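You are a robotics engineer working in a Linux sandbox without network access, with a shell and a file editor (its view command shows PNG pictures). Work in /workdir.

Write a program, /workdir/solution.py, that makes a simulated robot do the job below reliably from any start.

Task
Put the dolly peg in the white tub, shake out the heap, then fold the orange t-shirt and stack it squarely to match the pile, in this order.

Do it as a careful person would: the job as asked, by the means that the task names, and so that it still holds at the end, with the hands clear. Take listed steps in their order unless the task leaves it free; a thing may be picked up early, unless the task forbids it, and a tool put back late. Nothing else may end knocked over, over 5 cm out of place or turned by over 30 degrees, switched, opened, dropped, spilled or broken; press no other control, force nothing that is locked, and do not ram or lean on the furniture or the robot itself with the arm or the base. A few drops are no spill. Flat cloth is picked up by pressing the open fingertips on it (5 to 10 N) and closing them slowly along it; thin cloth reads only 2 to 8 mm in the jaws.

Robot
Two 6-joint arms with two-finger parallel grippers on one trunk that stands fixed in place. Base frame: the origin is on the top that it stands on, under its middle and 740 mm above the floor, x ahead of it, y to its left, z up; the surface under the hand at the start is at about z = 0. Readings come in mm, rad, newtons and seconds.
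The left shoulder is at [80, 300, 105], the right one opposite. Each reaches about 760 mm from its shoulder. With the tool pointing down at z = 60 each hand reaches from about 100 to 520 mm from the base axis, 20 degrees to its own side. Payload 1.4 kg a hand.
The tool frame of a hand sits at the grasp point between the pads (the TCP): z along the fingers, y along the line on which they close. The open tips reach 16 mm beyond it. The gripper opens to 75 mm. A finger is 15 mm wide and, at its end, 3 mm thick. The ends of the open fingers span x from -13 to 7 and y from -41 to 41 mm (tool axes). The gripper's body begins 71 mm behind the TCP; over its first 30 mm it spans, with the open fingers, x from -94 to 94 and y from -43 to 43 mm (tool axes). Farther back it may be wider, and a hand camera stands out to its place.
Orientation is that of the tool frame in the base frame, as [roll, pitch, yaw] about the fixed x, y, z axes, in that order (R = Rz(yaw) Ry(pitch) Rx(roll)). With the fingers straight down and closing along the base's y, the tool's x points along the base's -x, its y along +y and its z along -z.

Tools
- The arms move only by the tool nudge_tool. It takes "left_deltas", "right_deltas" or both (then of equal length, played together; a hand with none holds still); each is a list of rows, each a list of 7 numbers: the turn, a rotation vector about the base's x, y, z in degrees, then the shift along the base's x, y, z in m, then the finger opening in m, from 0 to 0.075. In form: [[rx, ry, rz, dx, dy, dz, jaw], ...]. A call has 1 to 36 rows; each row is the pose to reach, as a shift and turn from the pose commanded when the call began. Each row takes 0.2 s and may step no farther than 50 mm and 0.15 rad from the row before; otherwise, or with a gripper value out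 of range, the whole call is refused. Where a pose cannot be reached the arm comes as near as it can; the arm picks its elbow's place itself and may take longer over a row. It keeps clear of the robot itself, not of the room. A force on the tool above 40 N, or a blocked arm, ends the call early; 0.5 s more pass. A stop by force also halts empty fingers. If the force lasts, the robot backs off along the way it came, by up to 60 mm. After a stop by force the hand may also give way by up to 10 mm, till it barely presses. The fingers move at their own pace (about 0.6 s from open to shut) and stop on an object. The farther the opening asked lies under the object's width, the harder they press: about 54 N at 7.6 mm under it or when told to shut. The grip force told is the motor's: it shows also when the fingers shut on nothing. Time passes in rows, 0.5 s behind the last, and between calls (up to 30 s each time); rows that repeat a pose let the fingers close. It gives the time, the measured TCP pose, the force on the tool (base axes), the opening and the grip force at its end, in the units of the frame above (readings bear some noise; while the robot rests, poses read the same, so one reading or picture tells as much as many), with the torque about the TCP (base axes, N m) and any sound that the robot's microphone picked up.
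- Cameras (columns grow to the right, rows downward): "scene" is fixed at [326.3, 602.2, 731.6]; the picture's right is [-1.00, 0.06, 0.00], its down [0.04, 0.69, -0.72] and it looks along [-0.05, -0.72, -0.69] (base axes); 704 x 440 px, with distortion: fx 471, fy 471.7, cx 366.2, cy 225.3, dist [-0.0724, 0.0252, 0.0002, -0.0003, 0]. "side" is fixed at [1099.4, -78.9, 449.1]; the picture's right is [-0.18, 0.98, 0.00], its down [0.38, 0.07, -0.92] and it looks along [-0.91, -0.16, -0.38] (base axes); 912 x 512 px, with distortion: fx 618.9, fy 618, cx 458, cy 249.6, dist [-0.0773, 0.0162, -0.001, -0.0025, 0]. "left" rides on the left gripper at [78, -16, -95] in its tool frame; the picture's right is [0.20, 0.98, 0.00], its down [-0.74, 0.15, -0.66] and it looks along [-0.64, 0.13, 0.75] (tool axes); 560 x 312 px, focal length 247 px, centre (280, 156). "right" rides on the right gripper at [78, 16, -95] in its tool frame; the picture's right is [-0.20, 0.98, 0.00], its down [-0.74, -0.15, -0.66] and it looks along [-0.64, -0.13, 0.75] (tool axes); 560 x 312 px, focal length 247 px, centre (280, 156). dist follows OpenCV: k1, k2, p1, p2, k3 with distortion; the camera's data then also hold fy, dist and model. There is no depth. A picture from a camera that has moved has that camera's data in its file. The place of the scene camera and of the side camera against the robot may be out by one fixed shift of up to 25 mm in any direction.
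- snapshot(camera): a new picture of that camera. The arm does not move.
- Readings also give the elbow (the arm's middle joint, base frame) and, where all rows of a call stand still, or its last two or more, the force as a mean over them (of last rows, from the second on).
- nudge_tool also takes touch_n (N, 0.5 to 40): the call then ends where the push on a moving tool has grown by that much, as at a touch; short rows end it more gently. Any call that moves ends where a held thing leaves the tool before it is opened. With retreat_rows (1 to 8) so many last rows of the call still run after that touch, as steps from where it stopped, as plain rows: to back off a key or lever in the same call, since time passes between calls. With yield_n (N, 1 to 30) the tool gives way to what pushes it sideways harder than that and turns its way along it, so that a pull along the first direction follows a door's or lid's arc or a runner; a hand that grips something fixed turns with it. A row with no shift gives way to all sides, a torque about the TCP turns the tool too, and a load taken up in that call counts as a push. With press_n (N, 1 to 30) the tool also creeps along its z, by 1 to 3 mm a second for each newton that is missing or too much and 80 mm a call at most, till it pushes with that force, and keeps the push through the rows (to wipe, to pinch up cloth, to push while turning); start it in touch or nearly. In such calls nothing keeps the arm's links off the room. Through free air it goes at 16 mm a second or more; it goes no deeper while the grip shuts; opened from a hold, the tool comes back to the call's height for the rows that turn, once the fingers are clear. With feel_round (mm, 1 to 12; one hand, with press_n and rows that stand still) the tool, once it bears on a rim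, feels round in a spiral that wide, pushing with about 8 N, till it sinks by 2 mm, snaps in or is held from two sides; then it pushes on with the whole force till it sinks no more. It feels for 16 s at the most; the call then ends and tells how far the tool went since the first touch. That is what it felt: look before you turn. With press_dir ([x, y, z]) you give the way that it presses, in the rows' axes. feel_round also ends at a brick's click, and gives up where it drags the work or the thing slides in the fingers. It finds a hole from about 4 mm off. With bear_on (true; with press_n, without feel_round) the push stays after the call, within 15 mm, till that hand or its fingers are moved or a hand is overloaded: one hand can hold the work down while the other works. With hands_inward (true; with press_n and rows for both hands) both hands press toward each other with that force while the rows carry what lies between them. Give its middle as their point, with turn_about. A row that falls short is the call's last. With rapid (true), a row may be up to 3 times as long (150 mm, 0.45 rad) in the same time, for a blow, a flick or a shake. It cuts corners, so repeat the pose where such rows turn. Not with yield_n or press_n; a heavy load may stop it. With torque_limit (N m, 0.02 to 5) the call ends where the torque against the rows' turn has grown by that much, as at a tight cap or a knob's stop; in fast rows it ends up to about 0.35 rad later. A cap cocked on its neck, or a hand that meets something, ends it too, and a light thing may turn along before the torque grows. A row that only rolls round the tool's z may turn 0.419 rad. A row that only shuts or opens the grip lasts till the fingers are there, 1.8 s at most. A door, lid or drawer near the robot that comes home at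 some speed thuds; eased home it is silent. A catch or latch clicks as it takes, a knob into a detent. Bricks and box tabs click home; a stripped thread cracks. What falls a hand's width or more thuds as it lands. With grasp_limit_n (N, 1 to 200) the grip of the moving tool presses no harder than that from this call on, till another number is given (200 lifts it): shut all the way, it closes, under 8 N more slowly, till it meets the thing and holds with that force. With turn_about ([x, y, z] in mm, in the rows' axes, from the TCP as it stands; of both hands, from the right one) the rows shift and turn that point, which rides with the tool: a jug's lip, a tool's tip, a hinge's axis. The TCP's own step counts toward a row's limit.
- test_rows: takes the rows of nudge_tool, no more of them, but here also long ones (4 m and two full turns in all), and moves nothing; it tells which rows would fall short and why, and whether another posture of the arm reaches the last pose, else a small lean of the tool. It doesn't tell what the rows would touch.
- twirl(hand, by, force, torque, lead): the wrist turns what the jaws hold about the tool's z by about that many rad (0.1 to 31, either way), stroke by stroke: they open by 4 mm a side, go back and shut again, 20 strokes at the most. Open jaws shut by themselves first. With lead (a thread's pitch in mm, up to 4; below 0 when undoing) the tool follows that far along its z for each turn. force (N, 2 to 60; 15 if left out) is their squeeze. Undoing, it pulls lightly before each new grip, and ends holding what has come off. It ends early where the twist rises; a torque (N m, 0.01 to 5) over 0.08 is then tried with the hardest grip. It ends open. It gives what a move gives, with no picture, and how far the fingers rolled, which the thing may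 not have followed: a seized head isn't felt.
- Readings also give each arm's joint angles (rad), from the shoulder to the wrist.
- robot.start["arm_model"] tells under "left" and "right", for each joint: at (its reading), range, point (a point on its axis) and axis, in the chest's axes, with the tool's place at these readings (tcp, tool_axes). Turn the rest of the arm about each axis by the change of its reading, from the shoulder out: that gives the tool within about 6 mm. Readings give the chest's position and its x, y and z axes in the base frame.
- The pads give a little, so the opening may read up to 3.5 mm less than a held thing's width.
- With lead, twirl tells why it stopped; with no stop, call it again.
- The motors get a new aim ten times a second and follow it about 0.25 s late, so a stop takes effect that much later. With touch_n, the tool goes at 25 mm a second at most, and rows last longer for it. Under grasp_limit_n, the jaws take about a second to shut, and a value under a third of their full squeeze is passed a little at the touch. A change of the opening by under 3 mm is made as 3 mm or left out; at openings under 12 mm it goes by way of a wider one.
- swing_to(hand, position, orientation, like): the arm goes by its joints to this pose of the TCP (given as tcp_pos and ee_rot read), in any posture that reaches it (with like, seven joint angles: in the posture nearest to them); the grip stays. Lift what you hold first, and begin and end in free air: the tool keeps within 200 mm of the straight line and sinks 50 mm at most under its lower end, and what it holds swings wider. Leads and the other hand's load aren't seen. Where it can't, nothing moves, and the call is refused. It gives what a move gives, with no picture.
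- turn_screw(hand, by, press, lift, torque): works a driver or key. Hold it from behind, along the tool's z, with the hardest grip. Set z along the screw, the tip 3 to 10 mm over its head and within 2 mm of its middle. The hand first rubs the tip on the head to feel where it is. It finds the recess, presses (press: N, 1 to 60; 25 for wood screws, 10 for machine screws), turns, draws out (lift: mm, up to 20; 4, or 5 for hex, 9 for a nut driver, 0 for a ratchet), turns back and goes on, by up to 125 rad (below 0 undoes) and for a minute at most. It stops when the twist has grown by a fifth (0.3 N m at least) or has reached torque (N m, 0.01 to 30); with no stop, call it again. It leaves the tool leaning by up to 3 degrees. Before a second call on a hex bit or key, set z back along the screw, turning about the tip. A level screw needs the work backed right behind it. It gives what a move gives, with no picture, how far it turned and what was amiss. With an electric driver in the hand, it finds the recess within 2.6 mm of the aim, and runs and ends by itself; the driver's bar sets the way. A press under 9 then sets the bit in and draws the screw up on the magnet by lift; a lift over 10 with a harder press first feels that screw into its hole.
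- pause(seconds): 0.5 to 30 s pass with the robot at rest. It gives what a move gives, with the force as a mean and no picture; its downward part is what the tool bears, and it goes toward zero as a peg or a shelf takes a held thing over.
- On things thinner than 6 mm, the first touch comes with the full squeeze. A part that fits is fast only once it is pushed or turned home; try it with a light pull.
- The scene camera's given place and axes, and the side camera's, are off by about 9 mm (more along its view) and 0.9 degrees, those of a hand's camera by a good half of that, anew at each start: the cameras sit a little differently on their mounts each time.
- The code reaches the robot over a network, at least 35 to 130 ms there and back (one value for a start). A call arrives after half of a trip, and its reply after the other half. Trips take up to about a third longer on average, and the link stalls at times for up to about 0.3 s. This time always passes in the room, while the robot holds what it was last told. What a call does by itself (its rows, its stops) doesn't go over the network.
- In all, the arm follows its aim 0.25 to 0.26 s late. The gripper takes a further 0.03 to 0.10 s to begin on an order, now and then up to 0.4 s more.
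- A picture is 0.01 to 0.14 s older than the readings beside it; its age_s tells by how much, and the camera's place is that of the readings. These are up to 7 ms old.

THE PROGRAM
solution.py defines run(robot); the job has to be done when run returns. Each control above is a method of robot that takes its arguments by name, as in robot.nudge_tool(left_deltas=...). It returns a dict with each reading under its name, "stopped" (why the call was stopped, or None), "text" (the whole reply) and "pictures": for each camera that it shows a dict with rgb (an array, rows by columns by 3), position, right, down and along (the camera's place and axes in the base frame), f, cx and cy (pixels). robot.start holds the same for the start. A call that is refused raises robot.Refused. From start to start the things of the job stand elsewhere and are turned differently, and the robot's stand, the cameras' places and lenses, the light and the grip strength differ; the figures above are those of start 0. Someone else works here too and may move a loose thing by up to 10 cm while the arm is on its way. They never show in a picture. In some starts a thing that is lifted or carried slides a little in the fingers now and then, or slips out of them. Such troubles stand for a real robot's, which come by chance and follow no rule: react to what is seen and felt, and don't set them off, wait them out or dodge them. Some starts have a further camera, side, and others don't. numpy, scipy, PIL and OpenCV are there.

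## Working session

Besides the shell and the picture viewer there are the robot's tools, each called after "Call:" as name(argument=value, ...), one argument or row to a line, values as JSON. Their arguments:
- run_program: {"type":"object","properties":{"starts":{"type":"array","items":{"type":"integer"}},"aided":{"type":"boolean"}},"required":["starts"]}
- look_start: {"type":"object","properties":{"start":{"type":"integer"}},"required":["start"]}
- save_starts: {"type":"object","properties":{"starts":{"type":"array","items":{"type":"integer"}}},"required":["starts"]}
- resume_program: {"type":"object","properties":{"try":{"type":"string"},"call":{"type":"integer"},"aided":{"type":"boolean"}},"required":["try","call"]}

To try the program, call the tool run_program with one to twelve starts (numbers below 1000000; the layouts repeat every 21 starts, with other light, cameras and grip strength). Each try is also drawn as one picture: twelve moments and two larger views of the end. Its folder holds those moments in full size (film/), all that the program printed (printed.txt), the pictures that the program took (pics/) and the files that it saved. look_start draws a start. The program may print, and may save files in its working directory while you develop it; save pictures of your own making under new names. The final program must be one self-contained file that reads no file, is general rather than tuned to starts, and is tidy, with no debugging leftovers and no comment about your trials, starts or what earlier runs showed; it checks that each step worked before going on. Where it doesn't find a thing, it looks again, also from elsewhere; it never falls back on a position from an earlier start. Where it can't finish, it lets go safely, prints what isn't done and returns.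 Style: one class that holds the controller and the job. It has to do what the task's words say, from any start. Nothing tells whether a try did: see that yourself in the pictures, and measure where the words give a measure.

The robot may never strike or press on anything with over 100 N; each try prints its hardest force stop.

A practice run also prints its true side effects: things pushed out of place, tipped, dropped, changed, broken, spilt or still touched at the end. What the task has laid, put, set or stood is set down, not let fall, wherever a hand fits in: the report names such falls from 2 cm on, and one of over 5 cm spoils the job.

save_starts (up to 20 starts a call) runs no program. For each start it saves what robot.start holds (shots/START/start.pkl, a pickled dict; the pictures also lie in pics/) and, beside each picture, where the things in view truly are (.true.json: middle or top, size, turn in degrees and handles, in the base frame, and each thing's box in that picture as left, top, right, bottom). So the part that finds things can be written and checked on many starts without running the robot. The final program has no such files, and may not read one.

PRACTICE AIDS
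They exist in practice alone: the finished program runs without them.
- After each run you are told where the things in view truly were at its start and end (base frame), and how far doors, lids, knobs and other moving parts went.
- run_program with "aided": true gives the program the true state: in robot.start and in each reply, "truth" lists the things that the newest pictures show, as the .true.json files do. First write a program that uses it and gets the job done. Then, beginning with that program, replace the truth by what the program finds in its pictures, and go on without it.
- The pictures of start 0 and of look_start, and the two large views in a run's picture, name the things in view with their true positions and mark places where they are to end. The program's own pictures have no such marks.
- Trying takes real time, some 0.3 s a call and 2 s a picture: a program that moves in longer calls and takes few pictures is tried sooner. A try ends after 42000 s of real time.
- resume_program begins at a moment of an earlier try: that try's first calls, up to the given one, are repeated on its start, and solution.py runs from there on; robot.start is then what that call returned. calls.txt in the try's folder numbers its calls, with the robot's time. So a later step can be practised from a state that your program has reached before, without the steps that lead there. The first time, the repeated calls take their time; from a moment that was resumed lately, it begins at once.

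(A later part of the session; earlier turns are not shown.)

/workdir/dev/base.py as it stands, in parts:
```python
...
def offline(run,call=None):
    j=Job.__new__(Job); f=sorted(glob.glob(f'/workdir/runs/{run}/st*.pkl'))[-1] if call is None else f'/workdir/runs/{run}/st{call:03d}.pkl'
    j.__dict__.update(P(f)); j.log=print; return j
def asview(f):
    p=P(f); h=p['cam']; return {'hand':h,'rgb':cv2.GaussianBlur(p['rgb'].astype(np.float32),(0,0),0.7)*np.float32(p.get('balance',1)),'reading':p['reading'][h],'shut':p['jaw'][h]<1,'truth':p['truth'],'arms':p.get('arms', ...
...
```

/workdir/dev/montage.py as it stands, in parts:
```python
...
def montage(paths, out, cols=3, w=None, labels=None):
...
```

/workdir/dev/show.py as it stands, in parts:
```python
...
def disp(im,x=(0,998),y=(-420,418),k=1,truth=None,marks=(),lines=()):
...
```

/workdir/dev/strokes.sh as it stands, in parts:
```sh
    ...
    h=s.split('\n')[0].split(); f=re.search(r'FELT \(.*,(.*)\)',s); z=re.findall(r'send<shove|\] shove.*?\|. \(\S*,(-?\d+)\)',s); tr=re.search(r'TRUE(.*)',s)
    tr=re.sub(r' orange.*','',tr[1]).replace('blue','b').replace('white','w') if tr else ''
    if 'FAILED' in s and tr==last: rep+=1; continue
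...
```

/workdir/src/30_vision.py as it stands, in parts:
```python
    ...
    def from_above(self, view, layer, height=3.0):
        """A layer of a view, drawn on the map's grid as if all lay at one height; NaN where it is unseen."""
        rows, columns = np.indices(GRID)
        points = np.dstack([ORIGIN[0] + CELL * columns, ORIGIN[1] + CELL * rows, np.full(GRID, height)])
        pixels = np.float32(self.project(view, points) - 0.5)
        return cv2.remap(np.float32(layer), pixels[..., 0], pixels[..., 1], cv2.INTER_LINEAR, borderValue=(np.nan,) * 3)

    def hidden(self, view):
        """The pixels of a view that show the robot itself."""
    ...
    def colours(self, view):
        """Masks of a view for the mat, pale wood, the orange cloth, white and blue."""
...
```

View /workdir/view/b.png

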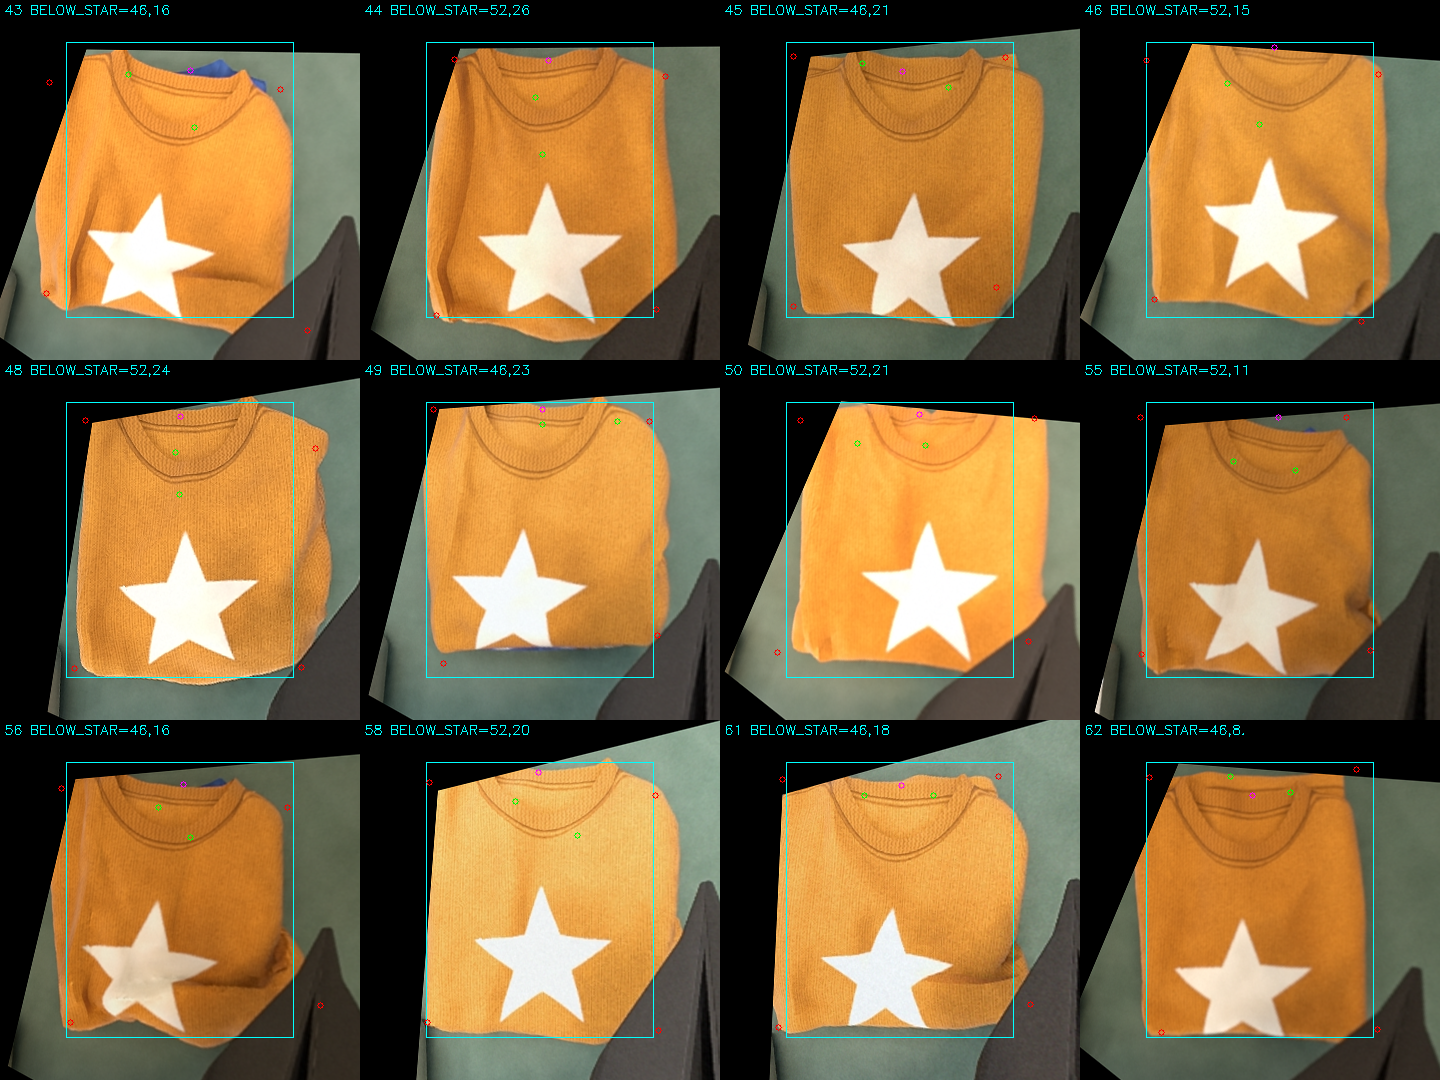

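View /workdir/view/a.png

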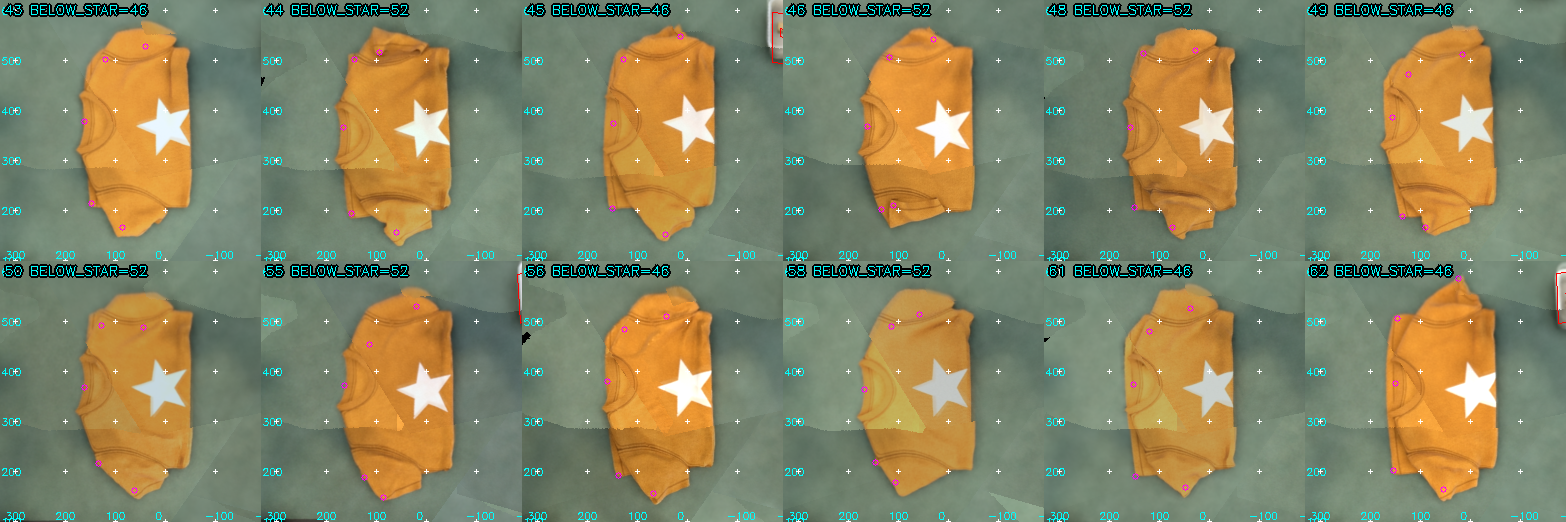

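```bash
cd /workdir; grep -E 'STROKE|TRUE|FAILED' runs/057_start49/log.txt | sed 's/orange.*//' | tail -32; grep HOME runs/057_start49/log.txt; awk '/STROKE shove/{n++} n==8' runs/057_start49/log.txt | cut -c1-150 | head -30
```

```text
STROKE drag pile (740,-185) 107 (220,186)
TRUE  blue (630,-188) 7 white (639,-187) 5 tub (230,-353) -90 
STROKE drag pile (622,-183) 97 (219,183)
TRUE  blue (521,-190) 6 white (531,-188) 5 tub (230,-353) -90 
STROKE drag pile (512,-181) 96 (220,185)
TRUE  blue (436,-185) 6 white (447,-183) 4 tub (230,-353) -90 
TRUE laid blue (436,-185) 6 white (447,-183) 4 tub (230,-353) -90 
STROKE shove pile (427,-178) 96 (224,213)
TRUE  blue (491,-187) -17 white (503,-194) -18 tub (230,-353) -90 
STROKE shove pile (483,-181) 73 (223,214)
TRUE  blue (558,-202) -9 white (577,-206) -10 tub (230,-353) -90 
STROKE shove pile (551,-197) 81 (221,212)
TRUE  blue (638,-204) 5 white (647,-202) 4 tub (230,-353) -90 
STROKE shove pile (631,-198) 96 (223,212)
TRUE  blue (673,-200) 5 white (682,-198) 4 tub (230,-353) -90 
STROKE shove pile (667,-196) 96 (224,213)
TRUE  blue (731,-188) 15 white (739,-184) 14 tub (230,-353) -90 
STROKE shove pile (725,-184) 105 (223,218)
TRUE  blue (731,-188) 15 white (739,-184) 14 tub (230,-353) -90 
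STROKE shove pile (726,-185) 105 (223,219)
TRUE  blue (731,-188) 15 white (739,-184) 14 tub (230,-353) -90 
STROKE shove pile (726,-185) 105 (224,219)
TRUE  blue (731,-188) 15 white (739,-184) 14 tub (230,-353) -90 
STROKE shove pile (726,-184) 105 (223,220)
TRUE  blue (731,-188) 15 white (739,-184) 14 tub (230,-353) -90 
STROKE shove pile (726,-185) 105 (222,220)
TRUE  blue (731,-188) 15 white (739,-184) 14 tub (230,-353) -90 
STROKE shove pile (726,-185) 105 (223,219)
TRUE  blue (731,-188) 15 white (739,-184) 14 tub (230,-353) -90 
STROKE shove pile (726,-184) 105 (225,219)
TRUE  blue (731,-188) 15 white (739,-184) 14 tub (230,-353) -90 
TRUE end blue (731,-188) 15 white (739,-184) 14 
HOME (741,-184) 108 (217,188)
STROKE shove pile (726,-185) 105 (224,219)
[453] travel<shove t=599/3858  |r (586,-232,150) e(-3,0,-10) F(6,1,2) w=0.0
[454] shove<m t=601/3860  |r (587,-232,32) e(-3,0,-3) F(0,-1,2) w=0.0
[455] shove<m t=604/3863  |r (582,-231,-2) e(34,7,48) F(0,1,8) w=0.0
[456] shove<m t=606/3864  |r (589,-233,12) e(5,1,-1) F(3,0,-2) w=0.0
[457] shove<m t=607/3865  |r (607,-229,6) e(-1,-1,1) F(-5,-1,1) w=0.0
[458] shove<m t=608/3866  |r (621,-226,9) e(0,-2,4) F(-5,-2,0) w=0.0
[459] shove<m t=609/3868  |r (644,-221,7) e(0,-4,4) F(-5,-2,0) w=0.0
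[460] shove<m t=610/3869  |r (653,-218,6) e(0,-4,3) F(-5,-2,1) w=0.0
[461] shove<m t=611/3870  |r (627,-224,13) e(1,1,-7) F(5,3,-2) w=0.0
[462] rise<withdraw t=612/3875  |r (625,-227,188) e(11,1,18) F(1,0,0) w=0.0
[463] travel<look_at_pile t=613/3875  |l (225,371,331) e(-9,-2,-5) F(0,1,-1) w=0.0
[464] travel<look_down t=617/3878  |r (718,-227,231) e(-4,2,4) F(-9,1,-3) w=0.0
[466] travel<look_down t=618/3880  |r (598,-182,192) e(3,2,3) F(1,0,2) w=0.0
TRUE  blue (731,-188) 15 white (739,-184) 14 tub (230,-353) -90 orange (682,-309,55) (849,-238,50) (794,-69,49) (613,-113,61) neck (707,-83,48) own (7
```

```bash
cd /workdir; awk '/MISFIT/{n++} n>=1' runs/057_start44/log.txt | grep -v -E 'shove|travel|rise|snapshot' | cut -c1-190 | head -90
```

```text
MISFIT 26.064002990722656
[292] pinch<unstack t=401/3379  |r (402,-138,117) e(2,2,-3) F(1,0,1) w=75.0
[293] pinch<unstack t=402/3380  |r (402,-137,98) e(2,2,-3) F(3,2,2) w=45.4
[294] pinch<unstack t=404/3422  |r (398,-140,64) e(3,0,7) F(1,1,8) w=44.4
[295] pinch<unstack t=405/3441  |r (398,-140,63) e(3,0,11) F(2,2,11) w=44.4
[296] pinch<unstack t=412/3592  |r (397,-139,63) e(2,1,11) F(-2,0,9) w=5.2
[297] pinch<unstack t=413/3606  |r (404,-139,88) e(4,1,-3) F(0,1,-1) w=5.0
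[298] unstack<fold_and_stack t=416/3645  |r (383,-150,441) e(-6,-5,2) F(2,0,4) w=5.0
MISHAP None
[299] put_down<put_down t=417/3652  |l (227,372,335) e(-7,-2,-1) F(1,0,0) w=35.8
[300] put_down<put_down t=421/3698  |r (371,218,38) e(4,-4,16) F(-4,-6,1) w=4.9
RELEASE 300 put_down
[302] release<release t=423/3716  |l (227,372,334) e(-7,-1,-1) F(-1,1,0) w=44.8 |r (376,226,41) e(8,5,20) F(1,1,2) w=44.9
[303] release<release t=424/3732  |l (237,373,401) e(4,0,0) F(-1,1,-2) w=44.8 |r (369,219,74) e(1,-2,-12) F(0,0,-2) w=44.9
TRUE  blue (525,-178) -26 white (528,-185) -28 tub (228,-339) -90 orange (359,-21,21) (492,28,11) (377,276,2) (354,245,11) neck (419,243,2) own (371,162,5) (352,110,3) (401,87,1) (372,80,7) 
TRUE  blue (597,-227) -44 white (600,-238) -46 tub (228,-339) -90 orange (359,-21,21) (492,28,11) (377,276,2) (354,245,11) neck (419,243,2) own (371,162,5) (352,110,3) (401,87,1) (372,80,7) 
TRUE  blue (672,-271) -14 white (684,-275) -16 tub (228,-339) -90 orange (359,-21,21) (492,28,11) (377,276,2) (354,245,11) neck (419,243,2) own (371,162,5) (352,110,3) (401,87,1) (372,80,7) 
TRUE  blue (767,-269) 18 white (774,-265) 16 tub (228,-339) -90 orange (359,-21,21) (492,28,11) (377,276,2) (354,245,11) neck (419,243,2) own (371,162,5) (352,110,3) (401,87,1) (372,80,7) to
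HOME (771,-235) 112 (227,188)
LOOK 411 flatten
    own (371,162,5) (352,110,3) (401,87,1) (372,80,7) neck (419,243,2) open 0.26 top 59.0 box (359,-21,21) (492,28,11) (377,276,2) (354,245,11)
[413] take_heap<flatten t=564/3893  |r (229,-369,338) e(-4,4,2) F(0,2,-3) w=0.0
[414] pinch<take_heap t=569/3897  |l (367,265,69) e(1,-1,-2) F(2,-1,1) w=75.0
    refind left (366,282) (-2,-2)
[416] pinch<take_heap t=570/3899  |l (366,264,51) e(2,0,0) F(1,1,2) w=39.8
[417] pinch<take_heap t=572/3917  |l (364,263,17) e(6,1,7) F(0,1,8) w=39.8
[418] pinch<take_heap t=573/3930  |l (364,263,17) e(6,1,9) F(0,1,8) w=39.8
[419] pinch<take_heap t=576/3985  |l (371,261,17) e(14,-1,8) F(0,1,9) w=4.3
[420] pinch<take_heap t=576/3997  |l (366,264,38) e(2,0,-3) F(0,1,-2) w=4.3
[421] take_heap<flatten t=578/4033  |l (565,303,66) e(-6,1,1) F(-8,0,-2) w=4.3
[422] take_heap<flatten t=581/4061  |r (343,-215,304) e(4,-1,-2) F(1,-1,2) w=0.0
MISHAP the shirt does not show
[424] put_down<put_down t=582/4081  |l (562,303,28) e(-3,0,1) F(0,-1,3) w=4.3
RELEASE 424 put_down
[426] release<release t=583/4099  |l (567,303,29) e(2,-1,2) F(0,0,2) w=44.9 |r (343,-215,304) e(4,-1,-2) F(0,-1,2) w=45.4
[427] release<release t=585/4114  |l (562,304,85) e(-3,1,-7) F(-1,0,-3) w=44.9 |r (338,-214,374) e(-1,-1,3) F(-1,0,-3) w=45.4
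LOOK 437 flatten
    own (513,244,6) (453,209,4) (478,161,1) (454,182,8) neck (589,293,2) open 0.25 top 57.0 box (520,60,5) (605,293,10) (439,263,24) (382,110,18)
[439] take_heap<flatten t=596/4126  |r (229,-369,338) e(-5,4,2) F(0,1,-3) w=0.0
[440] pinch<take_heap t=599/4134  |l (589,301,75) e(10,-5,5) F(-7,0,-3) w=74.8
    refind left (594,320) (36,34)
[442] pinch<take_heap t=601/4144  |l (613,342,52) e(0,2,2) F(-7,0,0) w=39.9
[443] pinch<take_heap t=602/4146  |l (611,341,20) e(12,4,26) F(6,0,10) w=39.8
[444] pinch<take_heap t=603/4147  |l (619,341,30) e(19,4,35) F(-6,-1,5) w=39.8
[445] pinch<take_heap t=605/4149  |l (609,343,21) e(9,6,25) F(0,0,7) w=0.0
[446] pinch<take_heap t=606/4150  |l (612,344,26) e(-1,5,-14) F(10,0,1) w=0.0
MISHAP the cloth is not in the fingers
RELEASE 446 put_down
[448] release<release t=608/4152  |l (612,343,26) e(-1,4,-14) F(6,0,1) w=45.4 |r (227,-373,339) e(-7,0,4) F(1,1,-1) w=44.7
[449] release<release t=610/4153  |l (614,340,95) e(1,1,-10) F(0,0,-1) w=45.4 |r (234,-373,403) e(1,0,2) F(0,2,-3) w=44.7
LOOK 459 flatten
    own (513,244,6) (453,209,4) (478,161,1) (454,182,8) neck (589,293,2) open 0.25 top 57.0 box (520,60,5) (605,293,9) (439,263,24) (382,110,18)
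[461] take_heap<flatten t=620/4165  |r (230,-365,338) e(-3,8,2) F(0,0,-3) w=0.0
[462] pinch<take_heap t=623/4172  |l (592,301,72) e(11,-3,1) F(-8,-1,-3) w=74.8
    refind left (596,318) (30,38)
[464] pinch<take_heap t=625/4177  |l (609,343,51) e(0,2,1) F(-8,-1,-1) w=39.9
[465] pinch<take_heap t=626/4179  |l (608,342,20) e(12,3,26) F(6,0,11) w=39.9
[466] pinch<take_heap t=627/4180  |l (611,343,25) e(14,4,28) F(-7,1,4) w=39.8
[467] pinch<take_heap t=629/4181  |l (606,344,21) e(9,5,24) F(-7,0,2) w=0.0
[468] pinch<take_heap t=630/4183  |l (604,344,22) e(-6,3,-18) F(10,1,1) w=0.0
MISHAP the cloth is not in the fingers
RELEASE 468 put_down
[470] release<release t=632/4184  |l (609,344,28) e(0,3,-12) F(9,0,0) w=44.7 |r (227,-372,339) e(-6,1,3) F(0,1,-1) w=44.7
[471] release<release t=634/4186  |l (607,341,101) e(-2,0,-4) F(-1,0,-2) w=44.7 |r (235,-375,402) e(2,-2,1) F(0,0,-2) w=44.7
LOOK 481 flatten
    own (513,244,6) (453,209,4) (478,161,1) (454,182,8) neck (589,293,2) open 0.25 top 57.0 box (520,60,5) (605,293,10) (439,263,24) (382,110,18)
[483] take_heap<flatten t=644/4197  |r (230,-365,337) e(-3,8,1) F(0,2,-2) w=0.0
[484] pinch<take_heap t=647/4204  |l (587,306,72) e(10,-4,1) F(-8,0,-2) w=74.8
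    refind left (592,324) (35,34)
[486] pinch<take_heap t=649/4211  |l (610,344,45) e(0,1,-4) F(-3,0,-2) w=40.2
[487] pinch<take_heap t=650/4213  |l (609,344,18) e(12,3,25) F(5,0,11) w=40.2
[488] pinch<take_heap t=651/4213  |l (614,344,25) e(17,3,31) F(-7,-1,6) w=40.0
[489] pinch<take_heap t=653/4215  |l (607,347,20) e(10,6,26) F(-8,0,4) w=0.0
[490] pinch<take_heap t=654/4216  |l (611,346,30) e(0,3,-10) F(9,1,0) w=0.0
MISHAP the cloth is not in the fingers
RELEASE 490 put_down
[492] release<release t=656/4218  |l (610,347,27) e(0,4,-13) F(9,1,1) w=45.4 |r (226,-373,338) e(-7,0,2) F(1,1,-2) w=45.4
[493] release<release t=657/4220  |l (611,342,97) e(1,-1,-7) F(1,0,0) w=45.4 |r (236,-376,402) e(3,-3,1) F(0,-1,-3) w=45.4
LOOK 503 flatten
    own (513,244,6) (453,209,4) (478,161,1) (454,182,8) neck (589,293,2) open 0.25 top 57.0 box (520,60,5) (605,293,9) (439,263,24) (382,110,18)
[505] take_heap<flatten t=668/4232  |r (231,-366,338) e(-3,7,2) F(0,2,-4) w=0.0
[506] pinch<take_heap t=671/4239  |l (586,304,66) e(6,-4,-4) F(-7,-1,-3) w=75.0
    refind left (594,322) (30,38)
[508] pinch<take_heap t=673/4245  |l (610,348,51) e(3,3,1) F(-1,0,0) w=39.9
[509] pinch<take_heap t=675/4246  |l (606,347,19) e(11,4,25) F(-7,0,6) w=39.9
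[510] pinch<take_heap t=676/4247  |l (609,347,20) e(14,4,25) F(-3,-1,5) w=39.9
[511] pinch<take_heap t=678/4249  |l (606,349,21) e(11,6,25) F(-6,0,4) w=0.0
[512] pinch<take_heap t=679/4250  |l (613,350,39) e(5,5,0) F(7,0,1) w=0.0
MISHAP the cloth is not in the fingers
RELEASE 512 put_down
```

View /workdir/runs/057_start44/film.png

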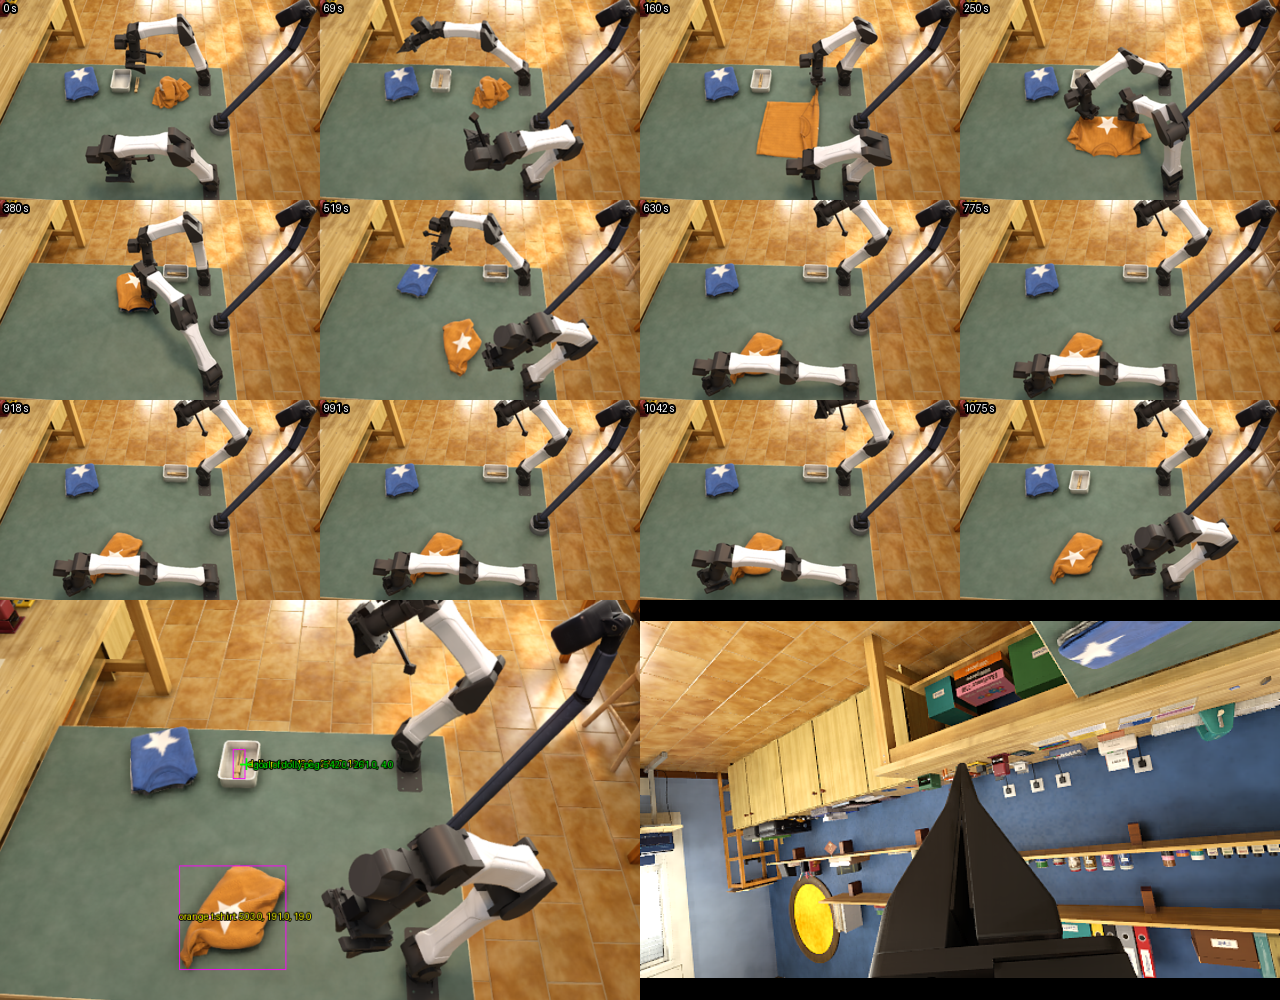

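```bash
cd /workdir; python - <<'EOF'
import sys; sys.path.insert(0,'/workdir/dev')
from sv import *
r='057_start44'; j=offline(r,441); v=asview(f'runs/{r}/p441_left.pkl')
a=np.uint8(np.clip(v['rgb'],0,255))[...,::-1].copy(); m=j.colours(v)['orange']; b=a.copy(); b[m]=(255,0,255); b[j.hidden(v)]//=3
c=disp(j.from_above(v,v['rgb'],5),(400,720),(100,410),2,v['truth'],[(594,320),(630,354)])
print(j.eye(v)[0])
montage([a,b,c],'view/a.png',3,None,['a','b','c'])
EOF
cat src/10_kin.py | sed -n 60,134p
```

```text
[521.08 233.92 137.28]
        s, q = SIDE[hand], np.asarray(q, float)
        point, axes = self.forward(hand, q)
        links = [self.euler('ZYX', -s * q[..., 0], lean, 0)
                 for lean in (q[..., 1:4].sum(-1), q[..., 1] + q[..., 2] - BEND, q[..., 1])]
        wrist = point - axes @ [HAND_OFFSET, 0, HAND]
        fourth = wrist - WRIST * links[0][..., 2]
        shoulder = fourth - FOREARM * links[1][..., 2] - UPPER_ARM * links[2][..., 2]
        return np.concatenate([origin[..., None, :] + (part[:, :3] * [1, s, 1]) @ np.swapaxes(frame, -1, -2)
                               for part, origin, frame in zip(BALLS, (point, wrist, fourth, shoulder), (axes, *links))], -2)

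    @staticmethod
    def gap(first, second, first_radii=RADII, second_radii=RADII):
        apart = np.linalg.norm(first[..., :, None, :] - second[..., None, :, :], axis=-1)
        return (apart - first_radii[:, None] - second_radii).min((-1, -2))

    def headroom(self, balls, radii):
        """The least distance of sets of balls from the things that stand on the table."""
        least = np.full(balls.shape[:-2], 100.0)
        for block in self.blocks.values():
            inside = (balls - np.append(block['centre'], 0)) @ self.euler('ZYX', block['along'], 0, 0)
            beyond = abs(inside) - [block['length'] / 2, block['width'] / 2, block['height']]
            apart = np.linalg.norm(np.maximum(beyond, 0), axis=-1) + np.minimum(beyond.max(-1), 0)
            least = np.minimum(least, (apart - radii).min(-1))
        return least

    def level(self, spot):
        """The height of what stands at a spot or close to it."""
        return 100 - self.headroom(np.append(spot, 100)[None], 0.0)

    def crowding(self, q):
        """By how much postures come too near to the robot itself and to the things on the table."""
        balls = {h: self.balls(h, q[h]) for h in q}
        short = sum(np.maximum(-self.gap(b[..., :13, :], b[..., -3:, :], PADDED, RADII[-3:]), 0)
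                    + np.maximum(20 - self.gap(b[..., :13, :], MAST[:, :3], RADII[:13], MAST[:, 3]), 0)
                    + np.maximum(12 - self.headroom(b[..., 1:13, :], RADII[1:13]), 0) for b in balls.values())
        both = [balls[h] if h in q else self.balls(h, self.goal[h]) for h in HANDS]
        return short + np.maximum(CLEAR - self.gap(*both), 0)

    def postures(self, points, wanted, near=None, level=False, floor=10.0, ahead=0.0):
        """Joint angles that bring hands to points, clear of each other, with tools nearest to the wanted axes.

        With near, they keep close to those angles; with level, the two fingertips of a hand are equally high;
        with ahead, the points lie that far beyond the grasp points.
        """
        rng = np.random.default_rng(0)

        def rate(hand, axes):
            point = points[hand] - ahead * axes[..., 2]
            q, margin = self.inverse(hand, point, axes)
            cost = ((axes - wanted[hand]) ** 2).sum((1, 2)) + 100 * np.maximum(0.12 - margin, 0)
            cost += 0.3 * np.maximum(floor - (point[:, 2:] + axes[:, 2] @ BODY.T).min(1), 0)
            cost += 150 * level * axes[:, 2, 1] ** 2
            return q, cost if near is None else cost + 0.2 * ((q - near[hand]) ** 2).sum(1)

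        best = {}
        for hand in points:
            tries = np.concatenate([wanted[hand][None], Rotation.random(3000, random_state=1).as_matrix()])
            best[hand] = tries[np.argsort(rate(hand, tries)[1])[:4]]
        for spread in (0.35, 0.25, 0.15, 0.1, 0.05, 0.03, 0.015):
            tries, q, cost = {}, {}, 0
            for hand in points:
                turns = rng.normal(0, spread, (4, 150, 3)) * (rng.random((4, 150, 1)) < 0.75)
                turns[:, 0] = 0
                tries[hand] = Rotation.from_rotvec(turns.reshape(-1, 3)).as_matrix() @ np.repeat(best[hand], 150, 0)
                q[hand], own = rate(hand, tries[hand])
                cost = cost + own
            order = np.argsort(cost + 0.06 * self.crowding(q))
            best = {h: tries[h][order[:4]] for h in points}
        for hand in points:
            if self.inverse(hand, points[hand] - ahead * best[hand][0][:, 2], best[hand][0])[1] < 0:
                raise Mishap(f'the {hand} hand does not reach {np.round(points[hand])}')
        return {h: q[h][order[0]] for h in points}

    def posture(self, hand, point, wanted, **options):
        return self.postures({hand: np.asarray(point, float)}, {hand: wanted}, **options)[hand]
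```

View /workdir/view/a.png

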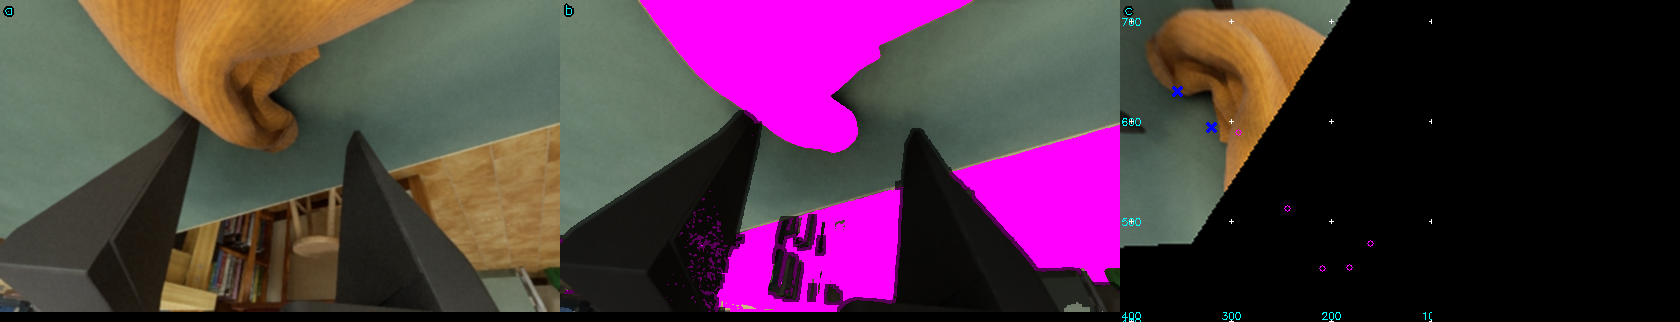

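```bash
cd /workdir; cat dev/endv.py; ls runs/057_start43/film | tail -4; python - <<'EOF'
import sys; sys.path.insert(0,'/workdir/dev')
from sv import *
ims=[];labs=[]
for k in (43,45,46,48,50,55,56,58,61,62):
    d=f'runs/057_start{k}'
    for cam in ('scene','side'):
        fs=sorted(glob.glob(f'{d}/p*_{cam}.pkl'))
        if not fs: continue
        p=P(fs[-1]); t=[t for t in p['truth'] if t['name'].startswith('orange')]
        if not t: continue
        b=t[0].get('box') or t[0].get('box_px'); 
        if b is None: print(t[0].keys()); break
        cx,cy=(b[0]+b[2])/2,(b[1]+b[3])/2+8; w=max(b[2]-b[0],b[3]-b[1])*0.72
        M=np.array([[w/140,0,cx-w],[0,w/140,cy-w*0.8]]); im=cv2.warpAffine(np.ascontiguousarray(p['rgb'][...,::-1]),M,(280,224),flags=cv2.INTER_CUBIC|cv2.WARP_INVERSE_MAP)
        ims.append(im); labs.append(f'{k} {cam}')
montage(ims,'view/a.png',5,None,labs)
EOF
```

```text
"""endv.py RUN [starts]: crops of the last scene/side pictures round the blue shirt"""
import sys; sys.path.insert(0,'/workdir/dev')
from sv import *
run=sys.argv[1]; only=sys.argv[2:]; ims=[];labs=[]; H=int(os.environ.get('H',300))
for d in sorted(glob.glob(f'/workdir/runs/{run}_*'),key=lambda d:int(d.split('start')[-1].split('_')[0])):
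    k=d.split('start')[-1]
    if only and k not in only: continue
    for cam in os.environ.get('K','scene,side').split(','):
        f=sorted(glob.glob(f'{d}/p*_{cam}.pkl'))
        if not f: continue
        p=P(f[-1]); t=[t for t in p['truth'] or [] if t['name'].startswith('orange')]
        if not t: continue
        e=np.array(t[0]['centre'])-[0,0,12]-p['position']; z=e@p['along']; c=(float(p['cx']+p['f']*(e@p['right'])/z),float(p['cy']+p['f']*(e@p['down'])/z)); w=int(190*p['f']/z)
        im=cv2.getRectSubPix(np.ascontiguousarray(p['rgb'][...,::-1]),(2*w,int(1.6*w)),c); ims.append(cv2.resize(im,(int(H*1.25),H),interpolation=cv2.INTER_CUBIC)); labs.append(f'{k} {cam}')
montage(ims,'/workdir/view/a.png',min(len(ims),int(os.environ.get('C',4))),None,labs)
08_468s.png
09_539s.png
10_618s.png
11_643s.png
dict_keys(['name', 'centre', 'corners', 'top_z', 'own_corners', 'lies_open', 'neck'])
dict_keys(['name', 'centre', 'corners', 'top_z', 'own_corners', 'lies_open', 'neck'])
dict_keys(['name', 'centre', 'corners', 'top_z', 'own_corners', 'lies_open', 'neck'])
dict_keys(['name', 'centre', 'corners', 'top_z', 'own_corners', 'lies_open', 'neck'])
dict_keys(['name', 'centre', 'corners', 'top_z', 'own_corners', 'lies_open', 'neck'])
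dict_keys(['name', 'centre', 'corners', 'top_z', 'own_corners', 'lies_open', 'neck'])
dict_keys(['name', 'centre', 'corners', 'top_z', 'own_corners', 'lies_open', 'neck'])
dict_keys(['name', 'centre', 'corners', 'top_z', 'own_corners', 'lies_open', 'neck'])
dict_keys(['name', 'centre', 'corners', 'top_z', 'own_corners', 'lies_open', 'neck'])
dict_keys(['name', 'centre', 'corners', 'top_z', 'own_corners', 'lies_open', 'neck'])Traceback (most recent call last):
  File "<stdin>", line 16, in <module>
  File "/workdir/dev/montage.py", line 11, in montage
    H=max(i.shape[0] for i in ims); W=max(i.shape[1] for i in ims)
ValueError: max() iterable argument is empty
```

View /workdir/view/a.png

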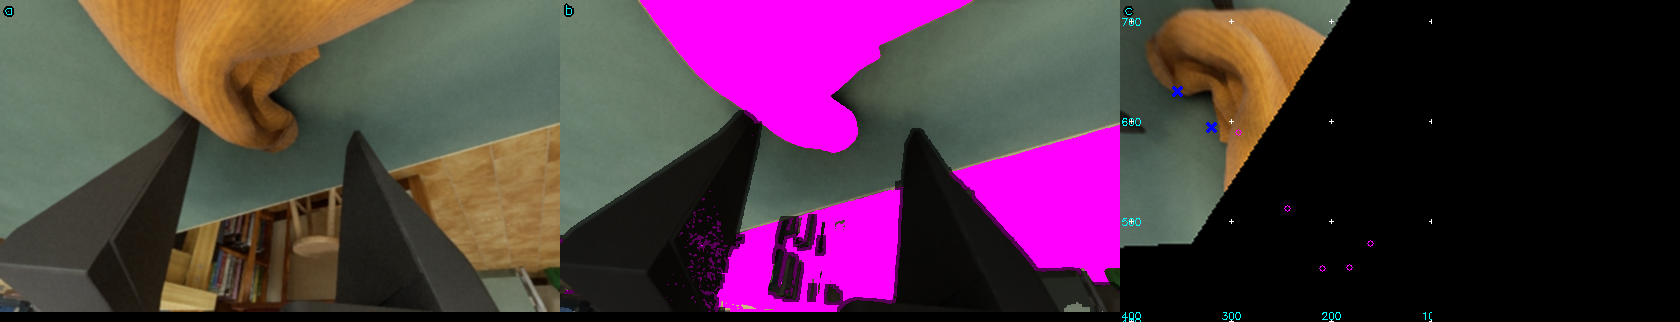

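```bash
cd /workdir; H=256 C=5 python dev/endv.py 057 43 45 46 48 49 50 55 56 58 61 62
```

```text
(no output)
```

View /workdir/view/a.png

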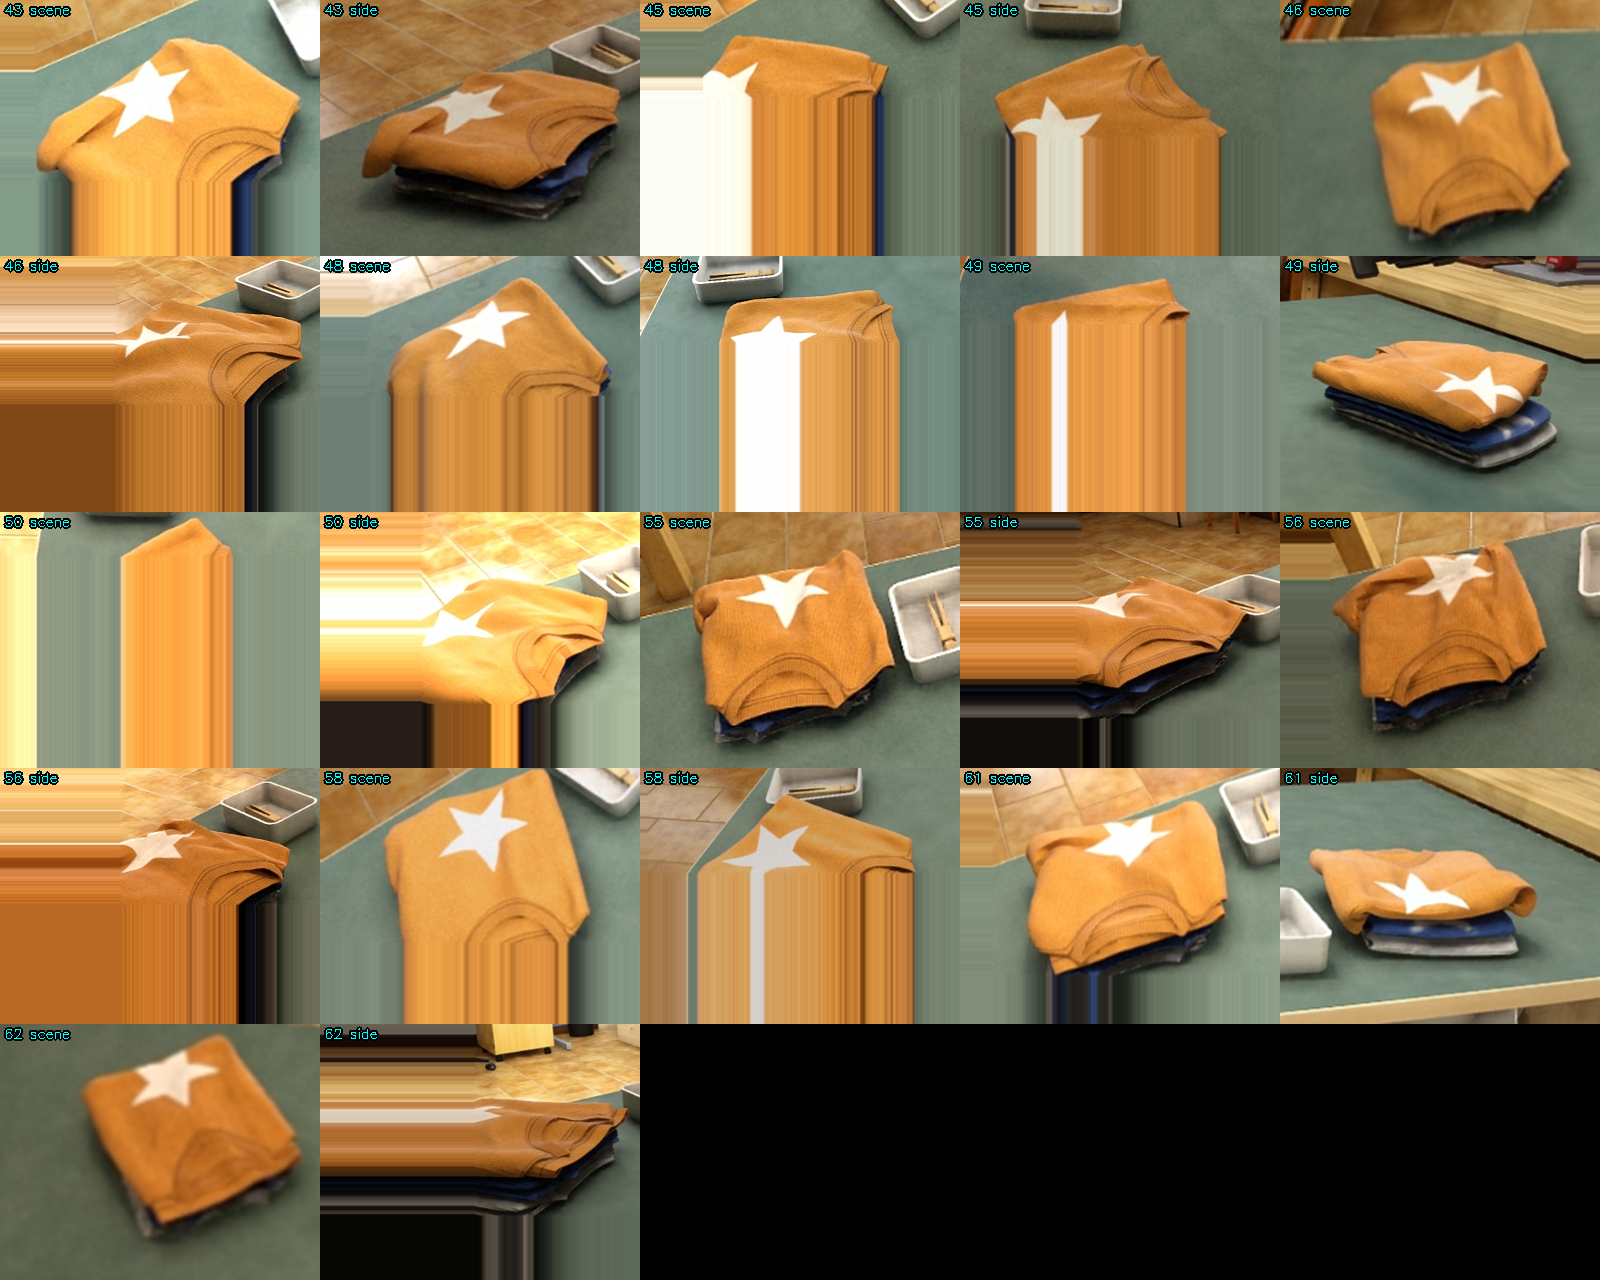

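```bash
cd /workdir; cat > dev/lay.py <<'EOF'
"""lay.py RUN starts: scene/side shots during lay_on"""
import sys; sys.path.insert(0,'/workdir/dev')
from sv import *
run=sys.argv[1]; ims=[];labs=[]; H=int(os.environ.get('H',260))
def crop(f,c,r):
    p=P(f); e=np.array(c,float)-p['position']; z=e@p['along']; q=(float(p['cx']+p['f']*(e@p['right'])/z),float(p['cy']+p['f']*(e@p['down'])/z)); w=int(r*p['f']/z)
    M=np.array([[2*w/H/1.2,0,q[0]-w],[0,2*w/H/1.2,q[1]-w/1.2]])
    return cv2.warpAffine(np.ascontiguousarray(p['rgb'][...,::-1]),M,(int(H*1.2),H),flags=cv2.INTER_CUBIC|cv2.WARP_INVERSE_MAP)
for k in sys.argv[2:]:
    d=f'/workdir/runs/{run}_start{k}'; L=open(d+'/log.txt').read().split('\n')
    cs=[int(l.split()[1]) for l in L if l.startswith('SHOT')][:3]
    for c,z in zip(cs,(230,200,70)): ims.append(crop(f'{d}/p{c:03d}_scene.pkl',(440,-150 if z<220 else 40,z),240 if z>100 else 190)); labs.append(f'{k} {c}')
    after=[f for f in sorted(glob.glob(f'{d}/p*_s*.pkl')) if int(f.split('/p')[-1][:3])>cs[-1]+2][:2]
    for f in (after+after)[:2]: ims.append(crop(f,(430,-180,55),170)); labs.append(f[-14:-4])
montage(ims,'/workdir/view/a.png',5,None,labs)
EOF
python dev/lay.py 057 43 56 61 62
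```

```text
(no output)
```

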